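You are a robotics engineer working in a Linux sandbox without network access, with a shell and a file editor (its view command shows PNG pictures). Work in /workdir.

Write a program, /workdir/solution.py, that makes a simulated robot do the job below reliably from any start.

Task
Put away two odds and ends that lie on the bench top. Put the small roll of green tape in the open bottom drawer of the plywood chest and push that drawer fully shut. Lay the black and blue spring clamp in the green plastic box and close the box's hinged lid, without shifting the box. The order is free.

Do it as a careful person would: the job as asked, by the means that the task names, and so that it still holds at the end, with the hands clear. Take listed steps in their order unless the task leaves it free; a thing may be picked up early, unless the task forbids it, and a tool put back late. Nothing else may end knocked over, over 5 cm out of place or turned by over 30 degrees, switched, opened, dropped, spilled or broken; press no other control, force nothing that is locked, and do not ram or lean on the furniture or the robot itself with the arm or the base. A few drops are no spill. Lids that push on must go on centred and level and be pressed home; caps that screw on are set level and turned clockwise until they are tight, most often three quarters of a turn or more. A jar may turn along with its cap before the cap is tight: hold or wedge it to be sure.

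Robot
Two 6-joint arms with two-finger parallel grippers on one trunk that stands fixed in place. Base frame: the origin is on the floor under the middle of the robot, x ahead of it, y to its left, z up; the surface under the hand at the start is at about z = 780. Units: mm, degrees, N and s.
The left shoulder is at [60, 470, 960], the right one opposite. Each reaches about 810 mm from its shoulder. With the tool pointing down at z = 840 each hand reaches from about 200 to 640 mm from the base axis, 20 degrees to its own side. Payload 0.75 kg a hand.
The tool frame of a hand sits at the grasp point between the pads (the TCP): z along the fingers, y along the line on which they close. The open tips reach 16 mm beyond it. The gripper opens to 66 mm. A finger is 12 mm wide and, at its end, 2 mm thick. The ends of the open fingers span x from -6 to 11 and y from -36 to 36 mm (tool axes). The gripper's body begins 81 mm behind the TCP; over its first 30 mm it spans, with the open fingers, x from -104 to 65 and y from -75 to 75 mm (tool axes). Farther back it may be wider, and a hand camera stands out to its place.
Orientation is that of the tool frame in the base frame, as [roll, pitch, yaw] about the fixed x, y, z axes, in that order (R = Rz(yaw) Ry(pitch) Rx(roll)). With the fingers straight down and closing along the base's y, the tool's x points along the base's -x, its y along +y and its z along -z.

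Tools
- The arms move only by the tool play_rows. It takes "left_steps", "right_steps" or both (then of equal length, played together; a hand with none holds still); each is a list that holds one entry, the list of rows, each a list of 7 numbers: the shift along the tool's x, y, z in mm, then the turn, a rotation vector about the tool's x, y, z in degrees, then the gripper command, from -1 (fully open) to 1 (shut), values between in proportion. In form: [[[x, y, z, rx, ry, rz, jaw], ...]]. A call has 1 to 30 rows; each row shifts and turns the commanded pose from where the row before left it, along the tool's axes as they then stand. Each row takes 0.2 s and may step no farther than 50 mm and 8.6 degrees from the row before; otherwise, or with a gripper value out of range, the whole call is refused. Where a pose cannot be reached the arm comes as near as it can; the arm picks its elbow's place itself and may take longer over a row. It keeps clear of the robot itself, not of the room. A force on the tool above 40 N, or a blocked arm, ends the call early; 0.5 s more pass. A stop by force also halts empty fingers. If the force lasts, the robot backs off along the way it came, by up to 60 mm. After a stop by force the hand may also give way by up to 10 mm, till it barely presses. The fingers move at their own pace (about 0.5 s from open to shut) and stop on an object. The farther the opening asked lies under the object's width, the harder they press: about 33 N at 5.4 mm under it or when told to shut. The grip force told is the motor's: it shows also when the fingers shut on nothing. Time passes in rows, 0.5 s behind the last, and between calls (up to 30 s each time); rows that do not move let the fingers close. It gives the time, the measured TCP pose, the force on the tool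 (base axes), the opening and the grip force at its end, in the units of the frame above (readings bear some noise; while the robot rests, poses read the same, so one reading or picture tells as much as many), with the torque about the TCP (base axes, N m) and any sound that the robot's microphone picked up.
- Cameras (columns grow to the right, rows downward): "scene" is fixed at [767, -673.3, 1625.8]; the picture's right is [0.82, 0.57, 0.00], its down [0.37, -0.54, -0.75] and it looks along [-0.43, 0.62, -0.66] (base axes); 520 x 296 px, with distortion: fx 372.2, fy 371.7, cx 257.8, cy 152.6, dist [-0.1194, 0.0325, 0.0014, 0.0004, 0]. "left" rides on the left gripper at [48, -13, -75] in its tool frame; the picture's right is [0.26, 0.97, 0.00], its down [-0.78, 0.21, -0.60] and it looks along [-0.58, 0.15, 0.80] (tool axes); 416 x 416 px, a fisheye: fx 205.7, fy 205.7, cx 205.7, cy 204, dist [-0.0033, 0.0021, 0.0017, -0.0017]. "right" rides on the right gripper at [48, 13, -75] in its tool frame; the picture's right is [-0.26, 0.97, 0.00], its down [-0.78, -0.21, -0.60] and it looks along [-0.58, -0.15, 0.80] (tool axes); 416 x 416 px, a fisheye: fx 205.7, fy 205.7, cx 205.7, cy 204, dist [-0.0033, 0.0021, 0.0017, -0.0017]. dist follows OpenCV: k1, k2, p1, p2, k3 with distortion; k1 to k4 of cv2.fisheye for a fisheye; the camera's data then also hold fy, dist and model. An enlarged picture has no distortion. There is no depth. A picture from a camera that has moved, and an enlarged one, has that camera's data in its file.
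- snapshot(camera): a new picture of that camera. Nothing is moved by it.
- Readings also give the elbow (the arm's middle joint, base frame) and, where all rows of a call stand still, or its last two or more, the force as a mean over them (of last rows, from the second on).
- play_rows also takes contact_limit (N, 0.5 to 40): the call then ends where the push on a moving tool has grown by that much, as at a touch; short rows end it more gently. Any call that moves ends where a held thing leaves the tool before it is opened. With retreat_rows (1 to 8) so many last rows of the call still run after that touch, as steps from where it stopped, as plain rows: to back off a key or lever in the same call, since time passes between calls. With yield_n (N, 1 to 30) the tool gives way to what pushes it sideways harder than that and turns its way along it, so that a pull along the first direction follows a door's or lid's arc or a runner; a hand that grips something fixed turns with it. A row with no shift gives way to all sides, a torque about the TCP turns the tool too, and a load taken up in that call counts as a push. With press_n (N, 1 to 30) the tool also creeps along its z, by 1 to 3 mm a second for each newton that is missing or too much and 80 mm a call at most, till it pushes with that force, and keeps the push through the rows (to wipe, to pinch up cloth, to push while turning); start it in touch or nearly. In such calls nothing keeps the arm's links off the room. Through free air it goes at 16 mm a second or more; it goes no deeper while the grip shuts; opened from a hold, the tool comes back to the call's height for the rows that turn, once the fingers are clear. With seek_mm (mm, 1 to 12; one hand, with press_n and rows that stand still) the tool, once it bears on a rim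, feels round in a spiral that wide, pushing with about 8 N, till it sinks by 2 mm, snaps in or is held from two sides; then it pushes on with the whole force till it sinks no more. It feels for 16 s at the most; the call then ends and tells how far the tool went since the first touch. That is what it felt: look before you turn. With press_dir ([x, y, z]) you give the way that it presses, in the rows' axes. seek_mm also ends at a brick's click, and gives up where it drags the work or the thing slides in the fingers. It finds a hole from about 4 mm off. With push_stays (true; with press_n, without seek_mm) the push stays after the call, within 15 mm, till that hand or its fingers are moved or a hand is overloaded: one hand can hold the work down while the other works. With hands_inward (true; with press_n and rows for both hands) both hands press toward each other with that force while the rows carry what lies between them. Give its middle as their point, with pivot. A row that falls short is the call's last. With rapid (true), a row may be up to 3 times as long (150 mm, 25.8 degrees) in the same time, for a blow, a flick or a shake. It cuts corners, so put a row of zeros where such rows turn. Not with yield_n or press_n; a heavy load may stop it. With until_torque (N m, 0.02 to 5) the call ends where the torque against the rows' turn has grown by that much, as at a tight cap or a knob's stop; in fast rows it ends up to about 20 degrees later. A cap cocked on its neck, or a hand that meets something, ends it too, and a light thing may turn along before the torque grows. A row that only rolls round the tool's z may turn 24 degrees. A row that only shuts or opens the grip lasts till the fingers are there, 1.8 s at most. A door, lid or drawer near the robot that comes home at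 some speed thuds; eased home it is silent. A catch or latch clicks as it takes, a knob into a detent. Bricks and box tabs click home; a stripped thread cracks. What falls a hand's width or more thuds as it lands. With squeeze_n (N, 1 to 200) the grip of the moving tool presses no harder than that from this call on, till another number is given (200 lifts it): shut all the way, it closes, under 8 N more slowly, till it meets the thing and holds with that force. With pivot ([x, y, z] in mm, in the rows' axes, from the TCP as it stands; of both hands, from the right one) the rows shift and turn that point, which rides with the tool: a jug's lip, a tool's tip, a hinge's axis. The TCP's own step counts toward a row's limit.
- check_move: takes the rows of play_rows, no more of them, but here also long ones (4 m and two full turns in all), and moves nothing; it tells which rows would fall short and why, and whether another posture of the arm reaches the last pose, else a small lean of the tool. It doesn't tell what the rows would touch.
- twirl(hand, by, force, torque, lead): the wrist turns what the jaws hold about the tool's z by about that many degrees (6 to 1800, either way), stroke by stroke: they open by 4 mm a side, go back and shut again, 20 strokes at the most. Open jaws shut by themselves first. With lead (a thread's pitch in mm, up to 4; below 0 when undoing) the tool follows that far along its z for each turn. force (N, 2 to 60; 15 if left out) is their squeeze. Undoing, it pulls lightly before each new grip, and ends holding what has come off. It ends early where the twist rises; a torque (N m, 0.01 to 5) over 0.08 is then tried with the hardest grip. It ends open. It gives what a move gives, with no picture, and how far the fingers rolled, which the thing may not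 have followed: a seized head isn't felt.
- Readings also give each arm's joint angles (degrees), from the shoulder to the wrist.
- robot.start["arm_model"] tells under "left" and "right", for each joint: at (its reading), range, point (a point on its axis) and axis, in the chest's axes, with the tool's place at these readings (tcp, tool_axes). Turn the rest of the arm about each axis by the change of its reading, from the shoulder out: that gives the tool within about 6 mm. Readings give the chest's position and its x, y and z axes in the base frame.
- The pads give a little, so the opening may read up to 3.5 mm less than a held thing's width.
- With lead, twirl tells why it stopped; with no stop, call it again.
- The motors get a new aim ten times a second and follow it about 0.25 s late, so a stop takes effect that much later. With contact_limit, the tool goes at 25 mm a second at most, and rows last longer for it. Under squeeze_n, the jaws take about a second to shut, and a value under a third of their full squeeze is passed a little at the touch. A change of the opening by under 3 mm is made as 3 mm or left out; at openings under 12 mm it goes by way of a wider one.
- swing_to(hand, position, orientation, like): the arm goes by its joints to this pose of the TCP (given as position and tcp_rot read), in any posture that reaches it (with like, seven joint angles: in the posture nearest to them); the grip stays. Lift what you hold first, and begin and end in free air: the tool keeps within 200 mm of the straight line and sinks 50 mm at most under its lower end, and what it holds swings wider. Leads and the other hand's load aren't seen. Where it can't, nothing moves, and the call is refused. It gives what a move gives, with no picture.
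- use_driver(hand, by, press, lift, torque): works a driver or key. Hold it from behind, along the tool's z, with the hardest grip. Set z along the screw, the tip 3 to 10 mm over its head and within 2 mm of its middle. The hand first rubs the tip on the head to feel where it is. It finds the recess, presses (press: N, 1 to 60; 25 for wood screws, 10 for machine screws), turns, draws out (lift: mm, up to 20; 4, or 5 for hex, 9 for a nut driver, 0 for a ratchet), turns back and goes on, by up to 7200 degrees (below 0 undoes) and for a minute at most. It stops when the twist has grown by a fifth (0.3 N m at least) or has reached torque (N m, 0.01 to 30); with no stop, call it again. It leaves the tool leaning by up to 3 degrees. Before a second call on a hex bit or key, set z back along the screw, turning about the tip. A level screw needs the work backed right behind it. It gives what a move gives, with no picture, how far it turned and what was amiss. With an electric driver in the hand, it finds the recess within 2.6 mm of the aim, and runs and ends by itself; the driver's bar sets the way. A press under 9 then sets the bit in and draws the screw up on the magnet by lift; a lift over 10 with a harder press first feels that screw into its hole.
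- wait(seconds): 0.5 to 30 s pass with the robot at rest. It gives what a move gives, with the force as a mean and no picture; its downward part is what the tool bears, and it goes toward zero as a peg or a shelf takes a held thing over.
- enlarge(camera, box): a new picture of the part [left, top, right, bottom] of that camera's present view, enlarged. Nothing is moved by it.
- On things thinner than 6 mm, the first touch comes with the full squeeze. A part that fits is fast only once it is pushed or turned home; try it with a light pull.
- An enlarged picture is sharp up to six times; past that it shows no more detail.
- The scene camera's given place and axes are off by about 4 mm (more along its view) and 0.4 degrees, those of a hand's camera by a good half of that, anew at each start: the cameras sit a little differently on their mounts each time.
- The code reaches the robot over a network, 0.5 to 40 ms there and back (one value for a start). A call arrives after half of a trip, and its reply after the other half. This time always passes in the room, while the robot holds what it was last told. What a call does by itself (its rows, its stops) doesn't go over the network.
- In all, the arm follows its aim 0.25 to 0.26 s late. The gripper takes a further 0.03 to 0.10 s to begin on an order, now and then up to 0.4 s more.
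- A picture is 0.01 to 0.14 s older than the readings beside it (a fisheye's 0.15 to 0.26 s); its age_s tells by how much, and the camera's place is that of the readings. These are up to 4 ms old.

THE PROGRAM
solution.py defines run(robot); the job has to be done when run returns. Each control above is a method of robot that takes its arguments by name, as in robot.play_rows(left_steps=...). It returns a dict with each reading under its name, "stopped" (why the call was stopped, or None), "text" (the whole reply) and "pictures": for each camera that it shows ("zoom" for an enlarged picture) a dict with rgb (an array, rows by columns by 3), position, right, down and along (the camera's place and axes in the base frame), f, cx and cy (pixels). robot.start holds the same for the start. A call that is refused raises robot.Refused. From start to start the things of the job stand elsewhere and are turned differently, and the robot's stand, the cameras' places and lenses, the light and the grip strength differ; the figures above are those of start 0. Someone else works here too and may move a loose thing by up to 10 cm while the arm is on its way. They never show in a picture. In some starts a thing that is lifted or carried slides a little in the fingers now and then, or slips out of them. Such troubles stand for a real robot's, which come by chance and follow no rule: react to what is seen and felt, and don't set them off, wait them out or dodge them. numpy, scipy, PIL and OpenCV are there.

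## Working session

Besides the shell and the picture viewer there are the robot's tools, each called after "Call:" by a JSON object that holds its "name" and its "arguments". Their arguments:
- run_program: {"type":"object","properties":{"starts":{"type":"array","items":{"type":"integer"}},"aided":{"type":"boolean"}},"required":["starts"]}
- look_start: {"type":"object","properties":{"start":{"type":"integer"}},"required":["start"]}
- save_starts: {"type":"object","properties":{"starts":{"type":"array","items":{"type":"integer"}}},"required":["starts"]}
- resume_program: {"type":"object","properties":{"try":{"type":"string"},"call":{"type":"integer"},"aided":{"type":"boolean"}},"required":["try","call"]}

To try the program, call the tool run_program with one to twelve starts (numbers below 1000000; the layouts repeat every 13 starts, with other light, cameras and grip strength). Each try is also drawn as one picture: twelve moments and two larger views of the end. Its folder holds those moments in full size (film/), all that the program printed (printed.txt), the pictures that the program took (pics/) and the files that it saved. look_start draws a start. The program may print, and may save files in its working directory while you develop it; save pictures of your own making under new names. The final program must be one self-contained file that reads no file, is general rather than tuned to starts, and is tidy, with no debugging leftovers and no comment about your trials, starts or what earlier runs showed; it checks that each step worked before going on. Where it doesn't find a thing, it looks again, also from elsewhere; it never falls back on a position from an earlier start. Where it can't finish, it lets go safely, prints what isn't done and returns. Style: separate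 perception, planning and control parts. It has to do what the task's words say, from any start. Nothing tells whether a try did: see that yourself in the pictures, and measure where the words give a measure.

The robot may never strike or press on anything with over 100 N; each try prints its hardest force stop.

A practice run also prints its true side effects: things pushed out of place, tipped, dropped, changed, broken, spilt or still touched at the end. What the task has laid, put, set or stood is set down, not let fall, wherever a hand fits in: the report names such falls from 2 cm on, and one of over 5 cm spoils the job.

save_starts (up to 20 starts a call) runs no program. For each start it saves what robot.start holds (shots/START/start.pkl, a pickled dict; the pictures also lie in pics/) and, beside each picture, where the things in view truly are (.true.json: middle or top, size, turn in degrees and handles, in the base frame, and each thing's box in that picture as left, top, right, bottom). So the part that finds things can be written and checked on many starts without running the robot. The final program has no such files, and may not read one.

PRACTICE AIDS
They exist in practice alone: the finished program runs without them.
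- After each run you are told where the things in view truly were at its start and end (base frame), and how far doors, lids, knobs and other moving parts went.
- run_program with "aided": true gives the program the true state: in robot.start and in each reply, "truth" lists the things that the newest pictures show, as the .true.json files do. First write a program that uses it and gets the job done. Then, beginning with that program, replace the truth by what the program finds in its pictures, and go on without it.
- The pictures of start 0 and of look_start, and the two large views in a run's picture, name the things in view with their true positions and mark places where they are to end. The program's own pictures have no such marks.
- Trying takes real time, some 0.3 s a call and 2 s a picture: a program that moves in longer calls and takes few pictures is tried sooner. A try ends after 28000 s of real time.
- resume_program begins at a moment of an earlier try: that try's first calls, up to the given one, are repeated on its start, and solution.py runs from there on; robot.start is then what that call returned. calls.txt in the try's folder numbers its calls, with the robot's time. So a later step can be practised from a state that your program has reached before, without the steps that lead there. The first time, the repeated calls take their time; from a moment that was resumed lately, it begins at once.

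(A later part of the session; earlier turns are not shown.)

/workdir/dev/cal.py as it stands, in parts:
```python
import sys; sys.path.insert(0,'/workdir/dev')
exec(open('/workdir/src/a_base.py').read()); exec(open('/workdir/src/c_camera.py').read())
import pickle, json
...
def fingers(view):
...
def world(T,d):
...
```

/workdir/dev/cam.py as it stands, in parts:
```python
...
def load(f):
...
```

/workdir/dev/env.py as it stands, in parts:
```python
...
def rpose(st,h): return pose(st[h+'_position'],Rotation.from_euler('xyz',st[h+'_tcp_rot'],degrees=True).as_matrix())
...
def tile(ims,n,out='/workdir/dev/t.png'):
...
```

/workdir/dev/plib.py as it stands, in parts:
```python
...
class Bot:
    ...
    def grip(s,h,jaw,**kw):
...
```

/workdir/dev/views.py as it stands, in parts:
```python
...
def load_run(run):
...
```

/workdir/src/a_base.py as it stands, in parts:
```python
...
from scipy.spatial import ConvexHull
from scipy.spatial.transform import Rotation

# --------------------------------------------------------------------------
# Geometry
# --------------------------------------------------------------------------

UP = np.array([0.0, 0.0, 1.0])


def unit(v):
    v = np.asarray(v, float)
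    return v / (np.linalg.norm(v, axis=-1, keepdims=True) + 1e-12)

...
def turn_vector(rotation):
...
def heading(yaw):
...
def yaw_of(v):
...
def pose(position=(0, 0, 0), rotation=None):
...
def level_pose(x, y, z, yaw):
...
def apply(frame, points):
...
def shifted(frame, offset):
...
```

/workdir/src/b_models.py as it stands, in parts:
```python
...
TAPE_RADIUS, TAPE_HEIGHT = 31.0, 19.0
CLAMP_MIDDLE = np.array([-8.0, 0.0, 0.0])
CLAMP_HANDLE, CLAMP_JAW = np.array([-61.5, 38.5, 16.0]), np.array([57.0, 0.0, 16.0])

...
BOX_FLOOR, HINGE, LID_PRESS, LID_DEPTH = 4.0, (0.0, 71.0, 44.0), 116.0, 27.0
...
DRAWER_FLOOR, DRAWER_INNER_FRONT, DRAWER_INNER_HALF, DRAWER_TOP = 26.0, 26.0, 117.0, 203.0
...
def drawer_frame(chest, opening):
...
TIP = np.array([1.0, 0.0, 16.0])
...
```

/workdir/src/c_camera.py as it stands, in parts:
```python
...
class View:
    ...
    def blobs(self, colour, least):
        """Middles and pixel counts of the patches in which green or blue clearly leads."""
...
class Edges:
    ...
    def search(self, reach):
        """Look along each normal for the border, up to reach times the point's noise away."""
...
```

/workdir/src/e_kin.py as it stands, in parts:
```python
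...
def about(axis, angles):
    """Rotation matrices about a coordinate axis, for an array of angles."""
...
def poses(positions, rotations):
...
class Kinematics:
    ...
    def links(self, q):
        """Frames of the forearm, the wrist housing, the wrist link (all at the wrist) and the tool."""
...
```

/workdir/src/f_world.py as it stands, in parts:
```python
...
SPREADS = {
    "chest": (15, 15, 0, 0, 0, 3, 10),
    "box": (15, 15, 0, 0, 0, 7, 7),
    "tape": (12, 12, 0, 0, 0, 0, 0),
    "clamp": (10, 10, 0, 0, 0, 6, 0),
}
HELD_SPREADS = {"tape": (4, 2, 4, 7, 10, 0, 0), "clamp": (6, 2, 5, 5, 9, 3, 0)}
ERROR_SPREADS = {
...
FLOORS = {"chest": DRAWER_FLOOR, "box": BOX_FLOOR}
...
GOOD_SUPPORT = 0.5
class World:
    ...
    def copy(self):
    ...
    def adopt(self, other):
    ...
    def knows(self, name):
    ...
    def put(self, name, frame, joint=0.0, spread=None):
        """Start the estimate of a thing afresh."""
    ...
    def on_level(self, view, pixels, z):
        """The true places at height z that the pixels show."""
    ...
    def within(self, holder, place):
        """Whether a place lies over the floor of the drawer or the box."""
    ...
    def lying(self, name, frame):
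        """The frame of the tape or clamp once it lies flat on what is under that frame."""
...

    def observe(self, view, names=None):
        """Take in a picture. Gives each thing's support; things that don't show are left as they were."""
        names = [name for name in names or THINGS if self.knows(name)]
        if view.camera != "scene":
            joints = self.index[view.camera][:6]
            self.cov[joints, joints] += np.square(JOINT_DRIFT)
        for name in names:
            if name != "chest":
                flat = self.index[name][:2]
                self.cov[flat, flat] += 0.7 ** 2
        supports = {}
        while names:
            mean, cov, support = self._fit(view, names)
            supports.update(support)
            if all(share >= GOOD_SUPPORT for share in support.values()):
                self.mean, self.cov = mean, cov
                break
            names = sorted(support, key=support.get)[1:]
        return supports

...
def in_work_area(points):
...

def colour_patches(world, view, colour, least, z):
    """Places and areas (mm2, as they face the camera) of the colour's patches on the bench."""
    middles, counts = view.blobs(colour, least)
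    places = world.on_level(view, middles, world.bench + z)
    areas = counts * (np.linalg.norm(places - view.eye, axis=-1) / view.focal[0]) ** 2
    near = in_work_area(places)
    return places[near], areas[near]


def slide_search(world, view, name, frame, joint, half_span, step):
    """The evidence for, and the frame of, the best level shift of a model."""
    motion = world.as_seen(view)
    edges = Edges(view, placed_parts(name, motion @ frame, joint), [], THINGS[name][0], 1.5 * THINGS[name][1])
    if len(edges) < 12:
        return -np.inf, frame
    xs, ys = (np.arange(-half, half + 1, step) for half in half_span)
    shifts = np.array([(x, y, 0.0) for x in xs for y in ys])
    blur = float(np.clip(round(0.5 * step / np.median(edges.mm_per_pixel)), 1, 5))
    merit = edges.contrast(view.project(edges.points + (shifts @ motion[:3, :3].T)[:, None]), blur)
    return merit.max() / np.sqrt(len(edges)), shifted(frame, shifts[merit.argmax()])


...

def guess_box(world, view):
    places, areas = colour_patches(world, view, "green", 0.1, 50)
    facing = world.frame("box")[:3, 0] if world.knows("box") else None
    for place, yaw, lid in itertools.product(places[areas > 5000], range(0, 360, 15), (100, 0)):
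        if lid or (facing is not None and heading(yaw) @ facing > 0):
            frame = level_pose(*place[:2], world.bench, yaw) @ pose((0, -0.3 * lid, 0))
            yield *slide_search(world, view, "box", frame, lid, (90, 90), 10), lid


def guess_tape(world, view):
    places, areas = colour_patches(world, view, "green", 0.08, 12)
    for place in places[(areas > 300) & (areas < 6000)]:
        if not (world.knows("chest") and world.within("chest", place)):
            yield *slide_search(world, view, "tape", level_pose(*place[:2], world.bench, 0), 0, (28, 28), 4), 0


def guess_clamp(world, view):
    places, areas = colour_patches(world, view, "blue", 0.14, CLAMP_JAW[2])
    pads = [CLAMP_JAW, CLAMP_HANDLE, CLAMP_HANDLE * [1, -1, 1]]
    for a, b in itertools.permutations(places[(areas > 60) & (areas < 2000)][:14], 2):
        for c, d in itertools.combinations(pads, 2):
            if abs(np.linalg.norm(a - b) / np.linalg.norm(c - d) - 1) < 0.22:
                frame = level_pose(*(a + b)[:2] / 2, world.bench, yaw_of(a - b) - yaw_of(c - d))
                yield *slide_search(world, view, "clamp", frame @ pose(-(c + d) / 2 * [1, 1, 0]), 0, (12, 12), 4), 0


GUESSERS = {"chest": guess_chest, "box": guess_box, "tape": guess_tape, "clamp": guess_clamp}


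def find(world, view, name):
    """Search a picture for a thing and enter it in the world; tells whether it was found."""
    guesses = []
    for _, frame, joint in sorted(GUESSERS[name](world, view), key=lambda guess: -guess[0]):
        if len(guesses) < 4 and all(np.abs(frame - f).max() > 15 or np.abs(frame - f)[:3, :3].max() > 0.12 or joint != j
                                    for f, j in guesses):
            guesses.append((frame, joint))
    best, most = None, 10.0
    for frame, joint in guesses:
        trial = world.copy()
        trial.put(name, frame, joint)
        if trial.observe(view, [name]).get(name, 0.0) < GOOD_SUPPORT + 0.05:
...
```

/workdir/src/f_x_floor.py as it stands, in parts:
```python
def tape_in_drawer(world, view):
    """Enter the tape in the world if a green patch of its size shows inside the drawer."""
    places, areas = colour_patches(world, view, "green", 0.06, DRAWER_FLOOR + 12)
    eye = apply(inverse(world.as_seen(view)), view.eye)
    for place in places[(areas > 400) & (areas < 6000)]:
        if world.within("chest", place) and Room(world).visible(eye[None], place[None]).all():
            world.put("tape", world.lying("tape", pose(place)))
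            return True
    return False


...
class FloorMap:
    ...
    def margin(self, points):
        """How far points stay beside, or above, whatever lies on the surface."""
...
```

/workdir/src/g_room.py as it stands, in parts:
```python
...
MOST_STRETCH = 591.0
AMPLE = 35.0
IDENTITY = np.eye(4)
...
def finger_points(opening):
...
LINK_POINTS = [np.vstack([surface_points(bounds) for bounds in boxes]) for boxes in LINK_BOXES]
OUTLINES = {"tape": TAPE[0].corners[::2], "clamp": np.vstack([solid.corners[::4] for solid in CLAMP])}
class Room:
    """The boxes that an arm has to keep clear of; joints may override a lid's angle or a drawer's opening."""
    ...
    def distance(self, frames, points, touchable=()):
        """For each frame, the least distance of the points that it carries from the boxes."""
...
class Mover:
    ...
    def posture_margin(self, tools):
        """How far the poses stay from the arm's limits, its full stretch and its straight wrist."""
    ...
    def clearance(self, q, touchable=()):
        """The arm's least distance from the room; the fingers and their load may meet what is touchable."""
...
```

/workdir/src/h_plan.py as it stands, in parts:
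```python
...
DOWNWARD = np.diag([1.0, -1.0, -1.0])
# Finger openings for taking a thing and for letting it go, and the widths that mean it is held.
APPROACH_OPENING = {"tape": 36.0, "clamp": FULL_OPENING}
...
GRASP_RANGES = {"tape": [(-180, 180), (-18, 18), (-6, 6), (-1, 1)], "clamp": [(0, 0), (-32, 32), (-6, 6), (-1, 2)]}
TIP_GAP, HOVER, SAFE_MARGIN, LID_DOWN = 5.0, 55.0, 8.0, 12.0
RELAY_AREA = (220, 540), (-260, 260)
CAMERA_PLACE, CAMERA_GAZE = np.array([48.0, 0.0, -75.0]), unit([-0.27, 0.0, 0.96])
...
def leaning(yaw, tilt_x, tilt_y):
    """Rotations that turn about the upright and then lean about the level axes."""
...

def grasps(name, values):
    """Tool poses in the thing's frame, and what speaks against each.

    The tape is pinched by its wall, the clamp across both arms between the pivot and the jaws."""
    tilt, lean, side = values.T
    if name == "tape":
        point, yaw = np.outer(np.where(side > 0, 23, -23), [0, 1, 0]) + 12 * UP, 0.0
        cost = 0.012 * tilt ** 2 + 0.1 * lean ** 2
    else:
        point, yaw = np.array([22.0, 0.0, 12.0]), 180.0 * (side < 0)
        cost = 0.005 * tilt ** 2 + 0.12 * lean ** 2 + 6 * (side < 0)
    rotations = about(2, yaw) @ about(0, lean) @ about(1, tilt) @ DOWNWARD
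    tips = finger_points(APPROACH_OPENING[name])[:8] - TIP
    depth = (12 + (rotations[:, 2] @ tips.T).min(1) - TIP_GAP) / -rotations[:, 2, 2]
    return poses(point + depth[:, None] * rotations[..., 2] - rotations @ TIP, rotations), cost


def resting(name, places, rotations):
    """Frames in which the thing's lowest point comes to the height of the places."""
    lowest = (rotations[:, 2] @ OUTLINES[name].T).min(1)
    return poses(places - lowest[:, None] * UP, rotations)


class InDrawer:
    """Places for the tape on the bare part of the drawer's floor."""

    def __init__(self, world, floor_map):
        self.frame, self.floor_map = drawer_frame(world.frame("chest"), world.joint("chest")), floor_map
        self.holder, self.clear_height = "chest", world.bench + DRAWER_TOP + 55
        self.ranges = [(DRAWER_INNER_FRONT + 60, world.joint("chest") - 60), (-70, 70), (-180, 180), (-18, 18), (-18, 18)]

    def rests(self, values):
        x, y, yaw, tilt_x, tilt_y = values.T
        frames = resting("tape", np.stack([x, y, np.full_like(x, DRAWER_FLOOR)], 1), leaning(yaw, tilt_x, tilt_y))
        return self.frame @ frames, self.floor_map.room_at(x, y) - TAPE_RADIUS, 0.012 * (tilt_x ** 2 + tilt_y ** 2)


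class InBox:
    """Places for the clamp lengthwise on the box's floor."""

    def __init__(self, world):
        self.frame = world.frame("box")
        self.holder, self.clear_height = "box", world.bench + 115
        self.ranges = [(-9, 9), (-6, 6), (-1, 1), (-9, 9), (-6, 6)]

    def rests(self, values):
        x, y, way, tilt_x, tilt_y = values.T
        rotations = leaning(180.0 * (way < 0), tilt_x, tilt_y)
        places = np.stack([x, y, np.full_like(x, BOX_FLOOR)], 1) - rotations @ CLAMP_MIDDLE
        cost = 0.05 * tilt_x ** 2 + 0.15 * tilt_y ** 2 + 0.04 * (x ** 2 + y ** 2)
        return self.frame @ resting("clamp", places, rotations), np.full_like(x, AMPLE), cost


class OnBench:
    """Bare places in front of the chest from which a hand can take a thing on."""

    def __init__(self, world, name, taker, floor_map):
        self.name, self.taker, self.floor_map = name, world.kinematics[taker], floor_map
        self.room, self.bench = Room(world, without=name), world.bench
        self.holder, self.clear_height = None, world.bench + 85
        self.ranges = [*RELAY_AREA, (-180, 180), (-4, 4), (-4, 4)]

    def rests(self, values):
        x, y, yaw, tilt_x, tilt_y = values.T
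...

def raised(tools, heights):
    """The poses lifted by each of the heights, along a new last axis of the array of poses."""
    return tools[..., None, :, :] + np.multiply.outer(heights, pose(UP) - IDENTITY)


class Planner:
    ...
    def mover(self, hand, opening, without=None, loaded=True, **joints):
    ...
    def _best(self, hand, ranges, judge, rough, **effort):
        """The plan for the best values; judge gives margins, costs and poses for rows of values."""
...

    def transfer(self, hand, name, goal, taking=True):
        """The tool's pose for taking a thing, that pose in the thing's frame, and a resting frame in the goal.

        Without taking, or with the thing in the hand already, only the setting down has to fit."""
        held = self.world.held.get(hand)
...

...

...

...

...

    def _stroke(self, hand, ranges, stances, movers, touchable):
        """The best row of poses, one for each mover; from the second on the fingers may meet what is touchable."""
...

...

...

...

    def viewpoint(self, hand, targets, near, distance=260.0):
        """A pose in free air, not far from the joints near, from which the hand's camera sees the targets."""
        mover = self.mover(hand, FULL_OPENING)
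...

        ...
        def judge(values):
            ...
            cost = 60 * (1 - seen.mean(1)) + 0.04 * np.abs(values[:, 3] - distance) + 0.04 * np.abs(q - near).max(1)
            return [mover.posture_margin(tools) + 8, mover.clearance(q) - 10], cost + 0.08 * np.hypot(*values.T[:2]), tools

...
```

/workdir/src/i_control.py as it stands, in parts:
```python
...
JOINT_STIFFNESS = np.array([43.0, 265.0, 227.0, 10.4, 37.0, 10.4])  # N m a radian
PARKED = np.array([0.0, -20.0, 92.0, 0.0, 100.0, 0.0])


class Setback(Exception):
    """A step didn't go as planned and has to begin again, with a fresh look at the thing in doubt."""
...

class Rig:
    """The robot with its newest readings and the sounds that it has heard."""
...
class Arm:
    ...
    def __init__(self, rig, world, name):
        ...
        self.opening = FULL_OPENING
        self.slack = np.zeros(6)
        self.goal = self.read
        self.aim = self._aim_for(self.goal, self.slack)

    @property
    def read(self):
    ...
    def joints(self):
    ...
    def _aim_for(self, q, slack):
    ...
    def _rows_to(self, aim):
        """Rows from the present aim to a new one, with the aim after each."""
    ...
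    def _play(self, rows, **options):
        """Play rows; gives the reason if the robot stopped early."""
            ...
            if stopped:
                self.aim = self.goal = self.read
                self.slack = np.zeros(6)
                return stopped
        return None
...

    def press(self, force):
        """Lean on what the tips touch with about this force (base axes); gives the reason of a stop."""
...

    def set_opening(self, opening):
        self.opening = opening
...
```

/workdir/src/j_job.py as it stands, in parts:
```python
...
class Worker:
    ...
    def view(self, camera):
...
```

```bash
cd /workdir/dev; cat > p7.py <<'E'
from views import *
np.set_printoptions(precision=2,suppress=True,linewidth=200)
for run,h,a,b in (('010_start9','left',60,67),('009_start4','right',55,62),('010_start7','right',67,74)):
    D,K=load_run(run); k=K[h]; print(run)
    q0=None
    for i in range(a,b):
        tool,args,keep,arms=D['calls'][i]
        q=k.joints(rpose(keep,h)); aim=arms[h][0]
        if q0 is None: q0=q; print('q',q)
        T=k.tool(q); J=np.zeros((6,6))
        for j in range(6):
            T2=k.tool(q+0.01*np.eye(6)[j]); J[:3,j]=(T2-T)[:3,3]/1000/np.radians(.01); J[3:,j]=turn_vector(T2[:3,:3]@T[:3,:3].T)/.01
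        tau=-J.T@np.r_[keep[h+'_force'],keep[h+'_torque']]
        sag=np.array([0,1.9*np.linalg.norm((k.links(q)[0][:3,3]-k.shoulder)[:2])/500,.55*np.linalg.norm(k.links(q)[0][:2,0]),0,0,0])
        print(i,'dq',q-q0,'aim+sag-q',aim+sag-q,'tau',tau)
E
python p7.py
```

```text
010_start9
q [-54.15  33.01  78.66   4.6   49.04 -36.86]
60 dq [0. 0. 0. 0. 0. 0.] aim+sag-q [-0.04  0.97  0.31  0.11  0.14 -0.02] tau [-0.33  2.31  1.16 -0.06 -0.2   0.03]
61 dq [ 0.01  0.54  0.3  -0.21 -1.28  0.52] aim+sag-q [ 0.04  1.35  0.85  0.33 -0.34 -0.25] tau [-0.07  5.8   4.78 -0.07  1.28  0.03]
62 dq [ 0.05  0.51  0.41 -0.33 -1.42  0.63] aim+sag-q [-0.04  1.37  0.43 -0.08  0.63 -0.11] tau [-0.77  3.58  2.08 -0.32  0.59 -0.04]
63 dq [ 0.21  0.53  0.44 -0.89 -1.46  0.73] aim+sag-q [-0.16  1.68  0.76  0.18  0.87 -0.1 ] tau [-0.46  6.82  7.39 -0.16  3.04  0.05]
64 dq [ 0.23  0.51  0.43 -1.01 -1.18  0.51] aim+sag-q [-0.03  2.09  1.07 -0.38  0.88  0.23] tau [-0.24  6.31  3.69 -0.14  0.93 -0.  ]
65 dq [ 0.38  0.52  0.39 -1.76 -0.26  0.6 ] aim+sag-q [-0.15  2.42  1.37  0.11  0.56 -0.08] tau [-0.57  7.18  3.06 -0.08  0.19  0.08]
66 dq [ 0.53  0.57  0.72 -2.32  0.36  0.64] aim+sag-q [-0.15  2.86  1.33 -0.12  1.23 -0.02] tau [-0.89 11.12  9.89 -0.23  3.71  0.12]
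009_start4
q [  50.35   31.19   79.83    4.06   57.02 -100.84]
55 dq [0. 0. 0. 0. 0. 0.] aim+sag-q [ 0.04  0.91  0.05 -0.05 -0.03  0.21] tau [ 0.61  3.01  3.61 -0.01  1.28 -0.03]
56 dq [ 0.06  0.5   0.33  0.01 -1.36  0.49] aim+sag-q [ 0.09  1.31  0.61  0.13 -0.46 -0.3 ] tau [ 0.11  3.84  2.98 -0.05  0.5   0.05]
57 dq [ 0.05  0.56  0.25 -0.01 -1.24  0.5 ] aim+sag-q [ 0.    1.25  0.59 -0.18  0.21 -0.01] tau [-0.33  3.25  1.73 -0.26  0.22 -0.02]
58 dq [ 0.16  0.56  0.23 -0.24 -0.75  0.61] aim+sag-q [-0.1   1.65  0.79 -0.17  0.09 -0.1 ] tau [-0.58  3.07 -0.58 -0.2  -1.22 -0.  ]
59 dq [ 0.15  0.63  0.16 -0.42 -0.46  0.68] aim+sag-q [ 0.01  1.94  1.08 -0.38  0.49 -0.06] tau [ 0.28  6.65  5.38 -0.11  1.84  0.01]
60 dq [ 0.31  0.62  0.26 -0.9  -0.12  1.03] aim+sag-q [-0.16  2.35  1.14 -0.23  0.63 -0.34] tau [-0.04  7.61  5.9  -0.06  1.89  0.08]
61 dq [ 0.34  0.84  0.45 -1.17  0.25  1.17] aim+sag-q [-0.03  2.57  1.38 -0.55  0.83 -0.12] tau [ 0.11 11.48 11.98 -0.18  4.63  0.05]
010_start7
q [ 55.     7.54 116.01   1.68  56.94 -61.73]
67 dq [0. 0. 0. 0. 0. 0.] aim+sag-q [ 0.04  1.14  0.14 -0.08 -0.02  0.29] tau [-0.12  1.94  2.04  0.05  0.14  0.05]
68 dq [-0.04  1.08  0.75 -0.03 -2.15  0.53] aim+sag-q [-0.03  1.41  0.29 -0.18 -0.11 -0.1 ] tau [-0.84  5.15  3.54 -0.3  -0.45  0.05]
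69 dq [-0.03  1.08  0.8  -0.03 -2.2   0.54] aim+sag-q [-0.    0.98  0.41 -0.06  0.04 -0.  ] tau [-0.53  5.01  5.36 -0.22  0.83  0.03]
70 dq [ 0.05  1.08  0.85 -0.19 -2.31  1.11] aim+sag-q [-0.08  1.2   0.58  0.04  0.1  -0.57] tau [-0.1   5.64  4.92 -0.04  0.5   0.01]
71 dq [ 0.01  1.05  0.95 -0.08 -2.42  1.01] aim+sag-q [ 0.03  1.47  0.72 -0.28  0.09  0.1 ] tau [-0.12  6.38  5.64 -0.25  0.4  -0.07]
72 dq [ 0.06  1.1   0.93 -0.19 -2.41  1.42] aim+sag-q [-0.05  1.61  1.03 -0.14 -0.04 -0.41] tau [ 0.22  7.14  6.51 -0.    0.62  0.01]
73 dq [ 0.16  1.37  1.13 -0.22 -2.74  1.53] aim+sag-q [-0.1   1.69  1.05 -0.26  0.3  -0.11] tau [-0.72  6.62  7.2  -0.33  1.36  0.03]
```

```bash
cd /workdir; cp -r src dev/src_010; python - <<'E'
import re
def sub(path, old, new, n=1):
    s=open(path).read(); assert s.count(old)>=1, (path, old[:60]); open(path,'w').write(s.replace(old,new) if n==0 else s.replace(old,new,n))
def between(path, a, b, new):
    s=open(path).read(); i=s.index(a); j=s.index(b,i) if b else len(s); open(path,'w').write(s[:i]+new+s[j:])
A,F,H,I='src/a_base.py','src/f_world.py','src/h_plan.py','src/i_control.py'
# Setback moves to the top
between(I,'class Setback','class Rig','')
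sub(A,'''from scipy.spatial.transform import Rotation

''','''from scipy.spatial.transform import Rotation


class Setback(Exception):
    """A step didn't go as planned and has to begin again, with a fresh look at the thing in doubt."""

    def __init__(self, reason, doubt=None):
        super().__init__(reason)
        self.doubt = doubt


''')
# --- perception
sub(F,'''HELD_SPREADS =''','''TUMBLED_SPREADS = {"tape": (9, 9, 12, 12, 12, 0, 0), "clamp": (8, 8, 12, 12, 10, 6, 0)}
HELD_SPREADS =''')
sub(F,'''    def observe(self, view, names=None):''','''    def lies_flat(self, name):
        return name in FLOORS or np.abs(self.frame(name) - self.lying(name, self.frame(name)))[2] @ [60, 60, 0, 1] < 8

    def observe(self, view, names=None):''')
between(F,'def colour_patches','def slide_search','''def colour_patches(world, view, colour, least, z, sizes):
    """Pixels and places of the colour's patches over the bench whose area (mm2, facing the camera) is within sizes."""
    middles, counts = view.blobs(colour, least)
    places = world.on_level(view, middles, world.bench + z)
    areas = counts * (np.linalg.norm(places - view.eye, axis=-1) / view.focal[0]) ** 2
    kept = np.flatnonzero(in_work_area(places) & (areas > sizes[0]) & (areas < sizes[1]))
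    kept = kept[np.argsort(-counts[kept])]
    return middles[kept], places[kept]


''')
between(F,'def guess_box',None,'''def guess_box(world, view):
    _, places = colour_patches(world, view, "green", 0.1, 50, (5000, np.inf))
    facing = world.frame("box")[:3, 0] if world.knows("box") else None
    for place, yaw, lid in itertools.product(places, range(0, 360, 15), (100, 0)):
        if lid or (facing is not None and heading(yaw) @ facing > 0):
            frame = level_pose(*place[:2], world.bench, yaw) @ pose((0, -0.3 * lid, 0))
            yield *slide_search(world, view, "box", frame, lid, (90, 90), 10), lid


def tape_patches(world, view, z):
    _, places = colour_patches(world, view, "green", 0.08, z, (300, 6000))
    return [place for place in places if not (world.knows("chest") and world.within("chest", place))]


def guess_tape(world, view):
    for place in tape_patches(world, view, 12):
        yield *slide_search(world, view, "tape", level_pose(*place[:2], world.bench, 0), 0, (28, 28), 4), 0


def guess_tumbled_tape(world, view):
    """Guesses for tape that leans on something, stands on its edge or lies on top of something."""
    for tilt, z in ((0, 33), (0, 53), (25, 22), (45, 29), (70, 33), (90, 31)):
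        for place, yaw in itertools.product(tape_patches(world, view, z)[:3], range(0, 360, 24) if tilt else [0]):
            frame = pose(place, about(2, yaw) @ about(0, tilt)) @ pose(-TAPE_HEIGHT / 2 * UP)
            if frame[:3, 2] @ (view.eye - place) > 0:
                yield *slide_search(world, view, "tape", frame, 0, (16, 16), 4), 0


def guess_clamp(world, view):
    _, places = colour_patches(world, view, "blue", 0.14, CLAMP_PADS[0, 2], (60, 2000))
    for a, b in itertools.permutations(places[:14], 2):
        for c, d in itertools.combinations(CLAMP_PADS, 2):
            if abs(np.linalg.norm(a - b) / np.linalg.norm(c - d) - 1) < 0.22:
                frame = level_pose(*(a + b)[:2] / 2, 0, yaw_of(a - b) - yaw_of(c - d)) @ pose(-(c + d) / 2)
                yield *slide_search(world, view, "clamp", world.lying("clamp", frame), 0, (12, 12), 4), 0


def guess_tumbled_clamp(world, view):
    """Guesses for a clamp at any slant: the heights at which three blue patches lie as far apart as its pads."""
    pixels, _ = colour_patches(world, view, "blue", 0.14, 30, (60, 2600))
    heights = world.bench + np.array(list(itertools.product(range(10, 110, 7), repeat=3)))

    def sides(points):
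        return np.linalg.norm(points - np.roll(points, 1, -2), axis=-1)

    for trio in itertools.permutations(pixels[:6], 3):
        points = world.on_level(view, np.array(trio), heights[..., None])
        misfit = np.linalg.norm(sides(points) - sides(CLAMP_PADS), axis=1) + 0.03 * (heights.min(1) - world.bench)
        for found in points[np.argsort(misfit)[:min(12, np.sum(misfit < 16))]]:
            rotation = Rotation.align_vectors(found - found.mean(0), CLAMP_PADS - CLAMP_PADS.mean(0))[0].as_matrix()
            if rotation[2, 2] > 0:
                frame = pose(found.mean(0), rotation) @ pose(-CLAMP_PADS.mean(0))
                yield *slide_search(world, view, "clamp", frame, 0, (6, 6), 3), 0


GUESSERS = {"chest": guess_chest, "box": guess_box, "tape": guess_tape, "clamp": guess_clamp}
TUMBLED_GUESSERS = {"tape": guess_tumbled_tape, "clamp": guess_tumbled_clamp}


def best_fit(world, views, name, guesses, spread):
    """The evidence for, the support of, and the world with, the guess that fits the views best."""
    distinct, best = [], (10.0, 0.0, None)
    for _, frame, joint in sorted(guesses, key=lambda guess: -guess[0]):
        if len(distinct) < 4 and all(np.abs(frame - f).max() > 15 or np.abs(frame - f)[:3, :3].max() > 0.12 or joint != j
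                                     for f, j in distinct):
            distinct.append((frame, joint))
    for frame, joint in distinct:
        trial = world.copy()
        trial.put(name, frame, joint, spread)
        supports = [trial.observe(view, [name]).get(name) for view in views]
        edges = [trial.edges(view, [name]).get(name) for view in views]
        if edges[0] and edges[0].share_in_view > (0.2 if name == "chest" else 0.33) and (supports[0] or 0) > GOOD_SUPPORT + 0.05:
            for e in filter(None, edges):
                e.search(3)
            evidence = sum(e.evidence() for e in filter(None, edges))
            if evidence > 1.05 * best[0]:
                best = evidence, min(share for share in supports if share is not None), trial
    return best


def find(world, views, name, tumbled=False):
    """Search the first of the views for a thing, weighing the others too, and enter it in the world if it is found."""
    evidence, support, best = best_fit(world, views, name, GUESSERS[name](world, views[0]), SPREADS[name])
    if tumbled and name in TUMBLED_GUESSERS and support < 0.75:
        rival = best_fit(world, views, name, TUMBLED_GUESSERS[name](world, views[0]), TUMBLED_SPREADS[name])
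        if rival[0] > 1.25 * evidence:
            best = rival[2]
    if best:
        world.adopt(best)
    return best is not None


''')
sub('src/f_x_floor.py','''    places, areas = colour_patches(world, view, "green", 0.06, DRAWER_FLOOR + 12)''','''    _, places = colour_patches(world, view, "green", 0.06, DRAWER_FLOOR + 12, (400, 6000))''')
sub('src/f_x_floor.py','places[(areas > 400) & (areas < 6000)]','places')
sub('src/b_models.py','CLAMP_HANDLE, CLAMP_JAW = np.array([-61.5, 38.5, 16.0]), np.array([57.0, 0.0, 16.0])','CLAMP_PADS = np.array([[57.0, 0.0, 14.0], [-61.5, 38.5, 14.0], [-61.5, -38.5, 14.0]])  # the blue jaws and handles')
# --- planning
between(H,'# Finger openings for taking','TIP_GAP,','')
between(H,'def grasps(','def resting','''class Grip:
    """A way to hold a thing, given in a frame that is level when the thing is set down in this grip.

    spots are the pads' places: x, y, z, the tool's yaw and a cost. The openings are those for
    taking and for letting go; widths are the readings that mean a proper hold."""

    def __init__(self, name, spots, most_tilt, openings, widths, stance=np.eye(3)):
        self.name, self.spots, self.widths, self.stance = name, np.array(spots, float), widths, stance
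        self.approach, self.release = openings
        spin = 180 if name == "tape" else 0
        self.ranges = [(-spin, spin), (0, len(spots) - 1e-6), (-most_tilt, most_tilt), (-6, 6)]

    def tools(self, values):
        """Tool poses in the thing's frame, and what speaks against each."""
        spots, tilt, lean = self.spots[values[:, 0].astype(int)], values[:, 1], values[:, 2]
        rotations = about(2, spots[:, 3]) @ about(0, lean) @ about(1, tilt) @ DOWNWARD
        tips = finger_points(self.approach)[:8] - TIP
        depth = (PAD_DEPTH + (rotations[:, 2] @ tips.T).min(1)) / -rotations[:, 2, 2]
        tools = poses(spots[:, :3] + depth[:, None] * rotations[..., 2] - rotations @ TIP, rotations)
        return pose(rotation=self.stance.T) @ tools, spots[:, 4] + 4.5 * (tilt / self.ranges[2][1]) ** 2 + 0.11 * lean ** 2


# The usual grips come first: the tape by its wall, the clamp across both arms before its pivot.
# The others serve tape that stands on its edge and a clamp of which only a handle is free.
GRIPS = {
    "tape": [Grip("tape", [(0, 23, 12, yaw, 0) for yaw in (0, 180)], 18, (36.0, 27.0), (7, 24)),
             Grip("tape", [(0, -9.5, 18, yaw, 0) for yaw in (0, 180)], 10, (46.0, 34.0), (13, 24), about(0, 90.0))],
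    "clamp": [Grip("clamp", [(22, 0, 12, 0, 0), (22, 0, 12, 0, 0), (22, 0, 12, 180, 6)], 32, (66.0, 64.0), (38, 60)),
              Grip("clamp", [(-52, 37.6 * side, 12, yaw - 5 * side, 0) for side in (1, -1) for yaw in (0, 180)],
                   32, (32.0, 24.0), (5, 18))],
}


''')
sub(H,'TIP_GAP, HOVER, SAFE_MARGIN, LID_DOWN = 5.0,','PAD_DEPTH, HOVER, SAFE_MARGIN, LID_DOWN = 7.0,')
sub(H,'RELAY_AREA = (220, 540), (-260, 260)','RELAY_AREA = (200, 560), (-300, 300)')
between(H,'class InDrawer','def raised','''class InDrawer:
    """Places for the tape on the bare part of the drawer's floor."""

    def __init__(self, world, floor_map):
        self.frame, self.floor_map = drawer_frame(world.frame("chest"), world.joint("chest")), floor_map
        self.holder, self.clear_height = "chest", world.bench + DRAWER_TOP + 55
        self.ranges = [(DRAWER_INNER_FRONT + 60, world.joint("chest") - 60), (-70, 70), (-180, 180), (-18, 18), (-18, 18)]

    def rests(self, values, stance):
        """Resting frames for rows of values, with their margins and costs."""
        x, y, yaw, tilt_x, tilt_y = values.T
        frames = resting("tape", np.stack([x, y, np.full_like(x, DRAWER_FLOOR)], 1), leaning(yaw, tilt_x, tilt_y) @ stance)
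        return self.frame @ frames, np.full_like(x, AMPLE), 0.012 * (tilt_x ** 2 + tilt_y ** 2)


class InBox:
    """Places for the clamp lengthwise on the box's floor."""

    def __init__(self, world):
        self.frame, self.floor_map = world.frame("box"), None
        self.holder, self.clear_height = "box", world.bench + 115
        self.ranges = [(-9, 9), (-6, 6), (-1, 1), (-9, 9), (-6, 6)]

    def rests(self, values, stance):
        x, y, way, tilt_x, tilt_y = values.T
        rotations = leaning(180.0 * (way < 0), tilt_x, tilt_y) @ stance
        places = np.stack([x, y, np.full_like(x, BOX_FLOOR)], 1) - rotations @ CLAMP_MIDDLE
        cost = 0.05 * tilt_x ** 2 + 0.15 * tilt_y ** 2 + 0.04 * (x ** 2 + y ** 2)
        return self.frame @ resting("clamp", places, rotations), np.full_like(x, AMPLE), cost


class OnBench:
    """Bare places in front of the chest from which a hand can take a thing on."""

    def __init__(self, world, name, taker, floor_map):
        self.name, self.taker, self.floor_map = name, world.kinematics[taker], floor_map
        self.room, self.bench = Room(world, without=name), world.bench
        self.holder, self.clear_height = None, world.bench + 85
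        self.ranges = [*RELAY_AREA, (-180, 180), (-4, 4), (-4, 4)]

    def rests(self, values, stance):
        x, y, yaw, tilt_x, tilt_y = values.T
        places = np.stack([x, y, np.full_like(x, self.bench)], 1)
        frames = resting(self.name, places, leaning(yaw, tilt_x, tilt_y) @ stance)
        elbow_room = self.room.distance(poses(places, np.eye(3)), np.outer([30, 110], UP), ("floor",)) - 55
        away = places + 215 * UP - self.taker.shoulder
        leaned = 35 if self.name == "tape" else 70 * np.abs(np.sum(unit(away) * frames[:, :3, 0], 1))
        reach = 0.5 * (MOST_STRETCH - 15 + leaned - np.linalg.norm(away, axis=1))
        return frames, np.minimum(elbow_room, reach), 0.15 * (tilt_x ** 2 + tilt_y ** 2)


def carried(frames, points):
    """The points as each of the frames carries them."""
    return points @ np.swapaxes(frames[..., :3, :3], -1, -2) + frames[..., None, :3, 3]


''')
between(H,'    def transfer(','    def _stroke','''    def transfer(self, hand, grip, goal, taking=True):
        """The tool's poses over and at a thing, the latter also in the thing's frame, and a resting frame in the goal.

        Without taking, or with the thing in the hand already, only the setting down has to fit."""
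        name, held = grip.name, self.world.held.get(hand)
        taking = taking and not held
        taker, leaving = (self.mover(hand, opening, name, loaded=False) for opening in (grip.approach, grip.release))
        start = self.world.frame(name) if taking else IDENTITY

        def stances(values):
            grasps, cost = (np.tile(held[1], (len(values), 1, 1)), 0.0) if held else grip.tools(values[:, 1:4])
            frames, room, rest_cost = goal.rests(values[:, 4:], grip.stance)
            spun = start @ poses(np.zeros(3), about(2, values[:, 0]))
            takes = np.stack([spun @ pose(HOVER * grip.stance[2]) @ grasps, spun @ grasps], 1)
            tools, margins = [(leaving, raised(frames @ grasps, [0, 35]))], [room]
            if taking:
                lowest = carried(takes[:, 1], taker.fingers[:8])[..., 2].min(1) - self.world.lying(name, start)[2, 3]
                tools, margins = [*tools, (taker, takes)], [room, 8 * (lowest - 1)]
            if goal.floor_map:
                margins.append(goal.floor_map.margin(carried(frames, OUTLINES[name][::2])).min(1) + 4)
            margins += [mover.posture_margin(t).min(1) for mover, t in tools]
            return np.concatenate([takes, grasps[:, None], frames[:, None]], 1), tools, margins, cost + rest_cost

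        def judge(values):
            found, tools, margins, cost = stances(values)
            margins.append(leaving.room.distance(found[:, 3], OUTLINES[name], ("floor",)) + 3)
            margins += [mover.clearance(mover.kinematics.joints(t), ("floor",)).min(1) for mover, t in tools]
            if goal.floor_map:
                hand_points = carried(found[:, 3] @ found[:, 2], np.vstack([leaving.fingers, LINK_POINTS[3][::3]]))
                margins.append(goal.floor_map.margin(hand_points).min(1) + 12)
            return margins, cost, found

        return self._best(hand, grip.ranges + goal.ranges, judge, lambda values: np.min(stances(values)[2], axis=0),
                          tries=1200, rounds=14)

''')
sub(H,'''    def viewpoint(self, hand, targets, near, distance=260.0):
        """A pose in free air, not far from the joints near, from which the hand's camera sees the targets."""''','''    def viewpoint(self, hand, targets, near, distance, last_eye=None):
        """A pose in free air, not far from the joints near, from which the hand's camera sees the targets.

        Given the eye of an earlier look, it sees them from another side."""''')
sub(H,'''            return [mover.posture_margin(tools) + 8,''','''            if last_eye is not None:
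                cost += 150 * np.maximum(unit(eyes - middle) @ unit(last_eye - middle) - 0.8, 0)
            return [mover.posture_margin(tools) + 8,''')
# --- control
sub(I,'''        self.slack = np.zeros(6)
        self.goal = self.read
        self.aim = self._aim_for(self.goal, self.slack)

''','''        self._hold()

    def _hold(self):
        """At the start and after a stop, the motors just bear the arm where it is."""
        self.goal, self.slack = self.read, np.zeros(6)
        self.aim = self._aim_for(self.goal, self.slack)

''')
sub(I,'''                self.aim = self.goal = self.read
                self.slack = np.zeros(6)
''','''                self._hold()
''')
between(I,'    def press(','    def set_opening','''    def press_down(self, forces, done):
        """Bear down with the forces in turn till done() or a stop, steering the tips back onto their spot."""
        anchor = self.kinematics.tool(self.read)
        spot = apply(anchor, TIP)
        for force in forces:
            if done():
                break
            tips = apply(self.kinematics.tool(self.read), TIP)
            anchor = shifted(anchor, np.append(0.8 * (spot - tips)[:2], tips[2] - apply(anchor, TIP)[2]))
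            q = self.kinematics.joints(anchor)
            heights = (self.kinematics.tool(q + np.vstack([np.zeros(6), 0.01 * np.eye(6)])) @ np.append(TIP, 1))[:, 2]
            torques = -force * (heights[1:] - heights[0]) / np.radians(0.01) / 1000
            aim = self._aim_for(q, np.sign(torques) * [0, 1, 1, 0, 0, 0]) + np.degrees(torques / JOINT_STIFFNESS) * PRESS_SHARES
            if self._play([row for step in np.linspace(self.aim, aim, 3)[1:] for row in self._rows_to(step)]):
                break
        self.goal = self.read

''')
sub(I,'PARKED =','PRESS_SHARES = np.array([1.0, 1.0, 1.0, 0.6, 0.7, 0.6])  # friction keeps a part of a push from the wrist\nPARKED =')
E
python - <<'E'
import pickle
D=pickle.load(open('/workdir/runs/010_start11/log.pkl','rb'))
print([c[2]['stopped'] for c in D['calls'] if c[2].get('stopped')])
E
grep -h "held v" runs/010_*/log.txt | cut -d' ' -f4- | awk '{print $3}' | sort | uniq -c; grep -h "held v" runs/010_*/log.txt | head -3
```

```text
["stopped in row 19 (left hand): the force on the tool changed by as much as was asked; the commanded pose now lies on the row's line, as far along as the tool got", 'stopped in row 8 (left hand): the held thing left the tool; the commanded pose is now the measured one']
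     51 True
[10 26s]  held v5 True [ 2.3 -0.6 -0.9] [ 0.4  0.6 -0. ]
[12 33s]  held v6 True [ 0.5  0.  -0. ] [ 0.2 -0.2 -0. ]
[33 104s]  held v9 True [1.5 0.4 4. ] [ 0.5 -2.   1.2]
```

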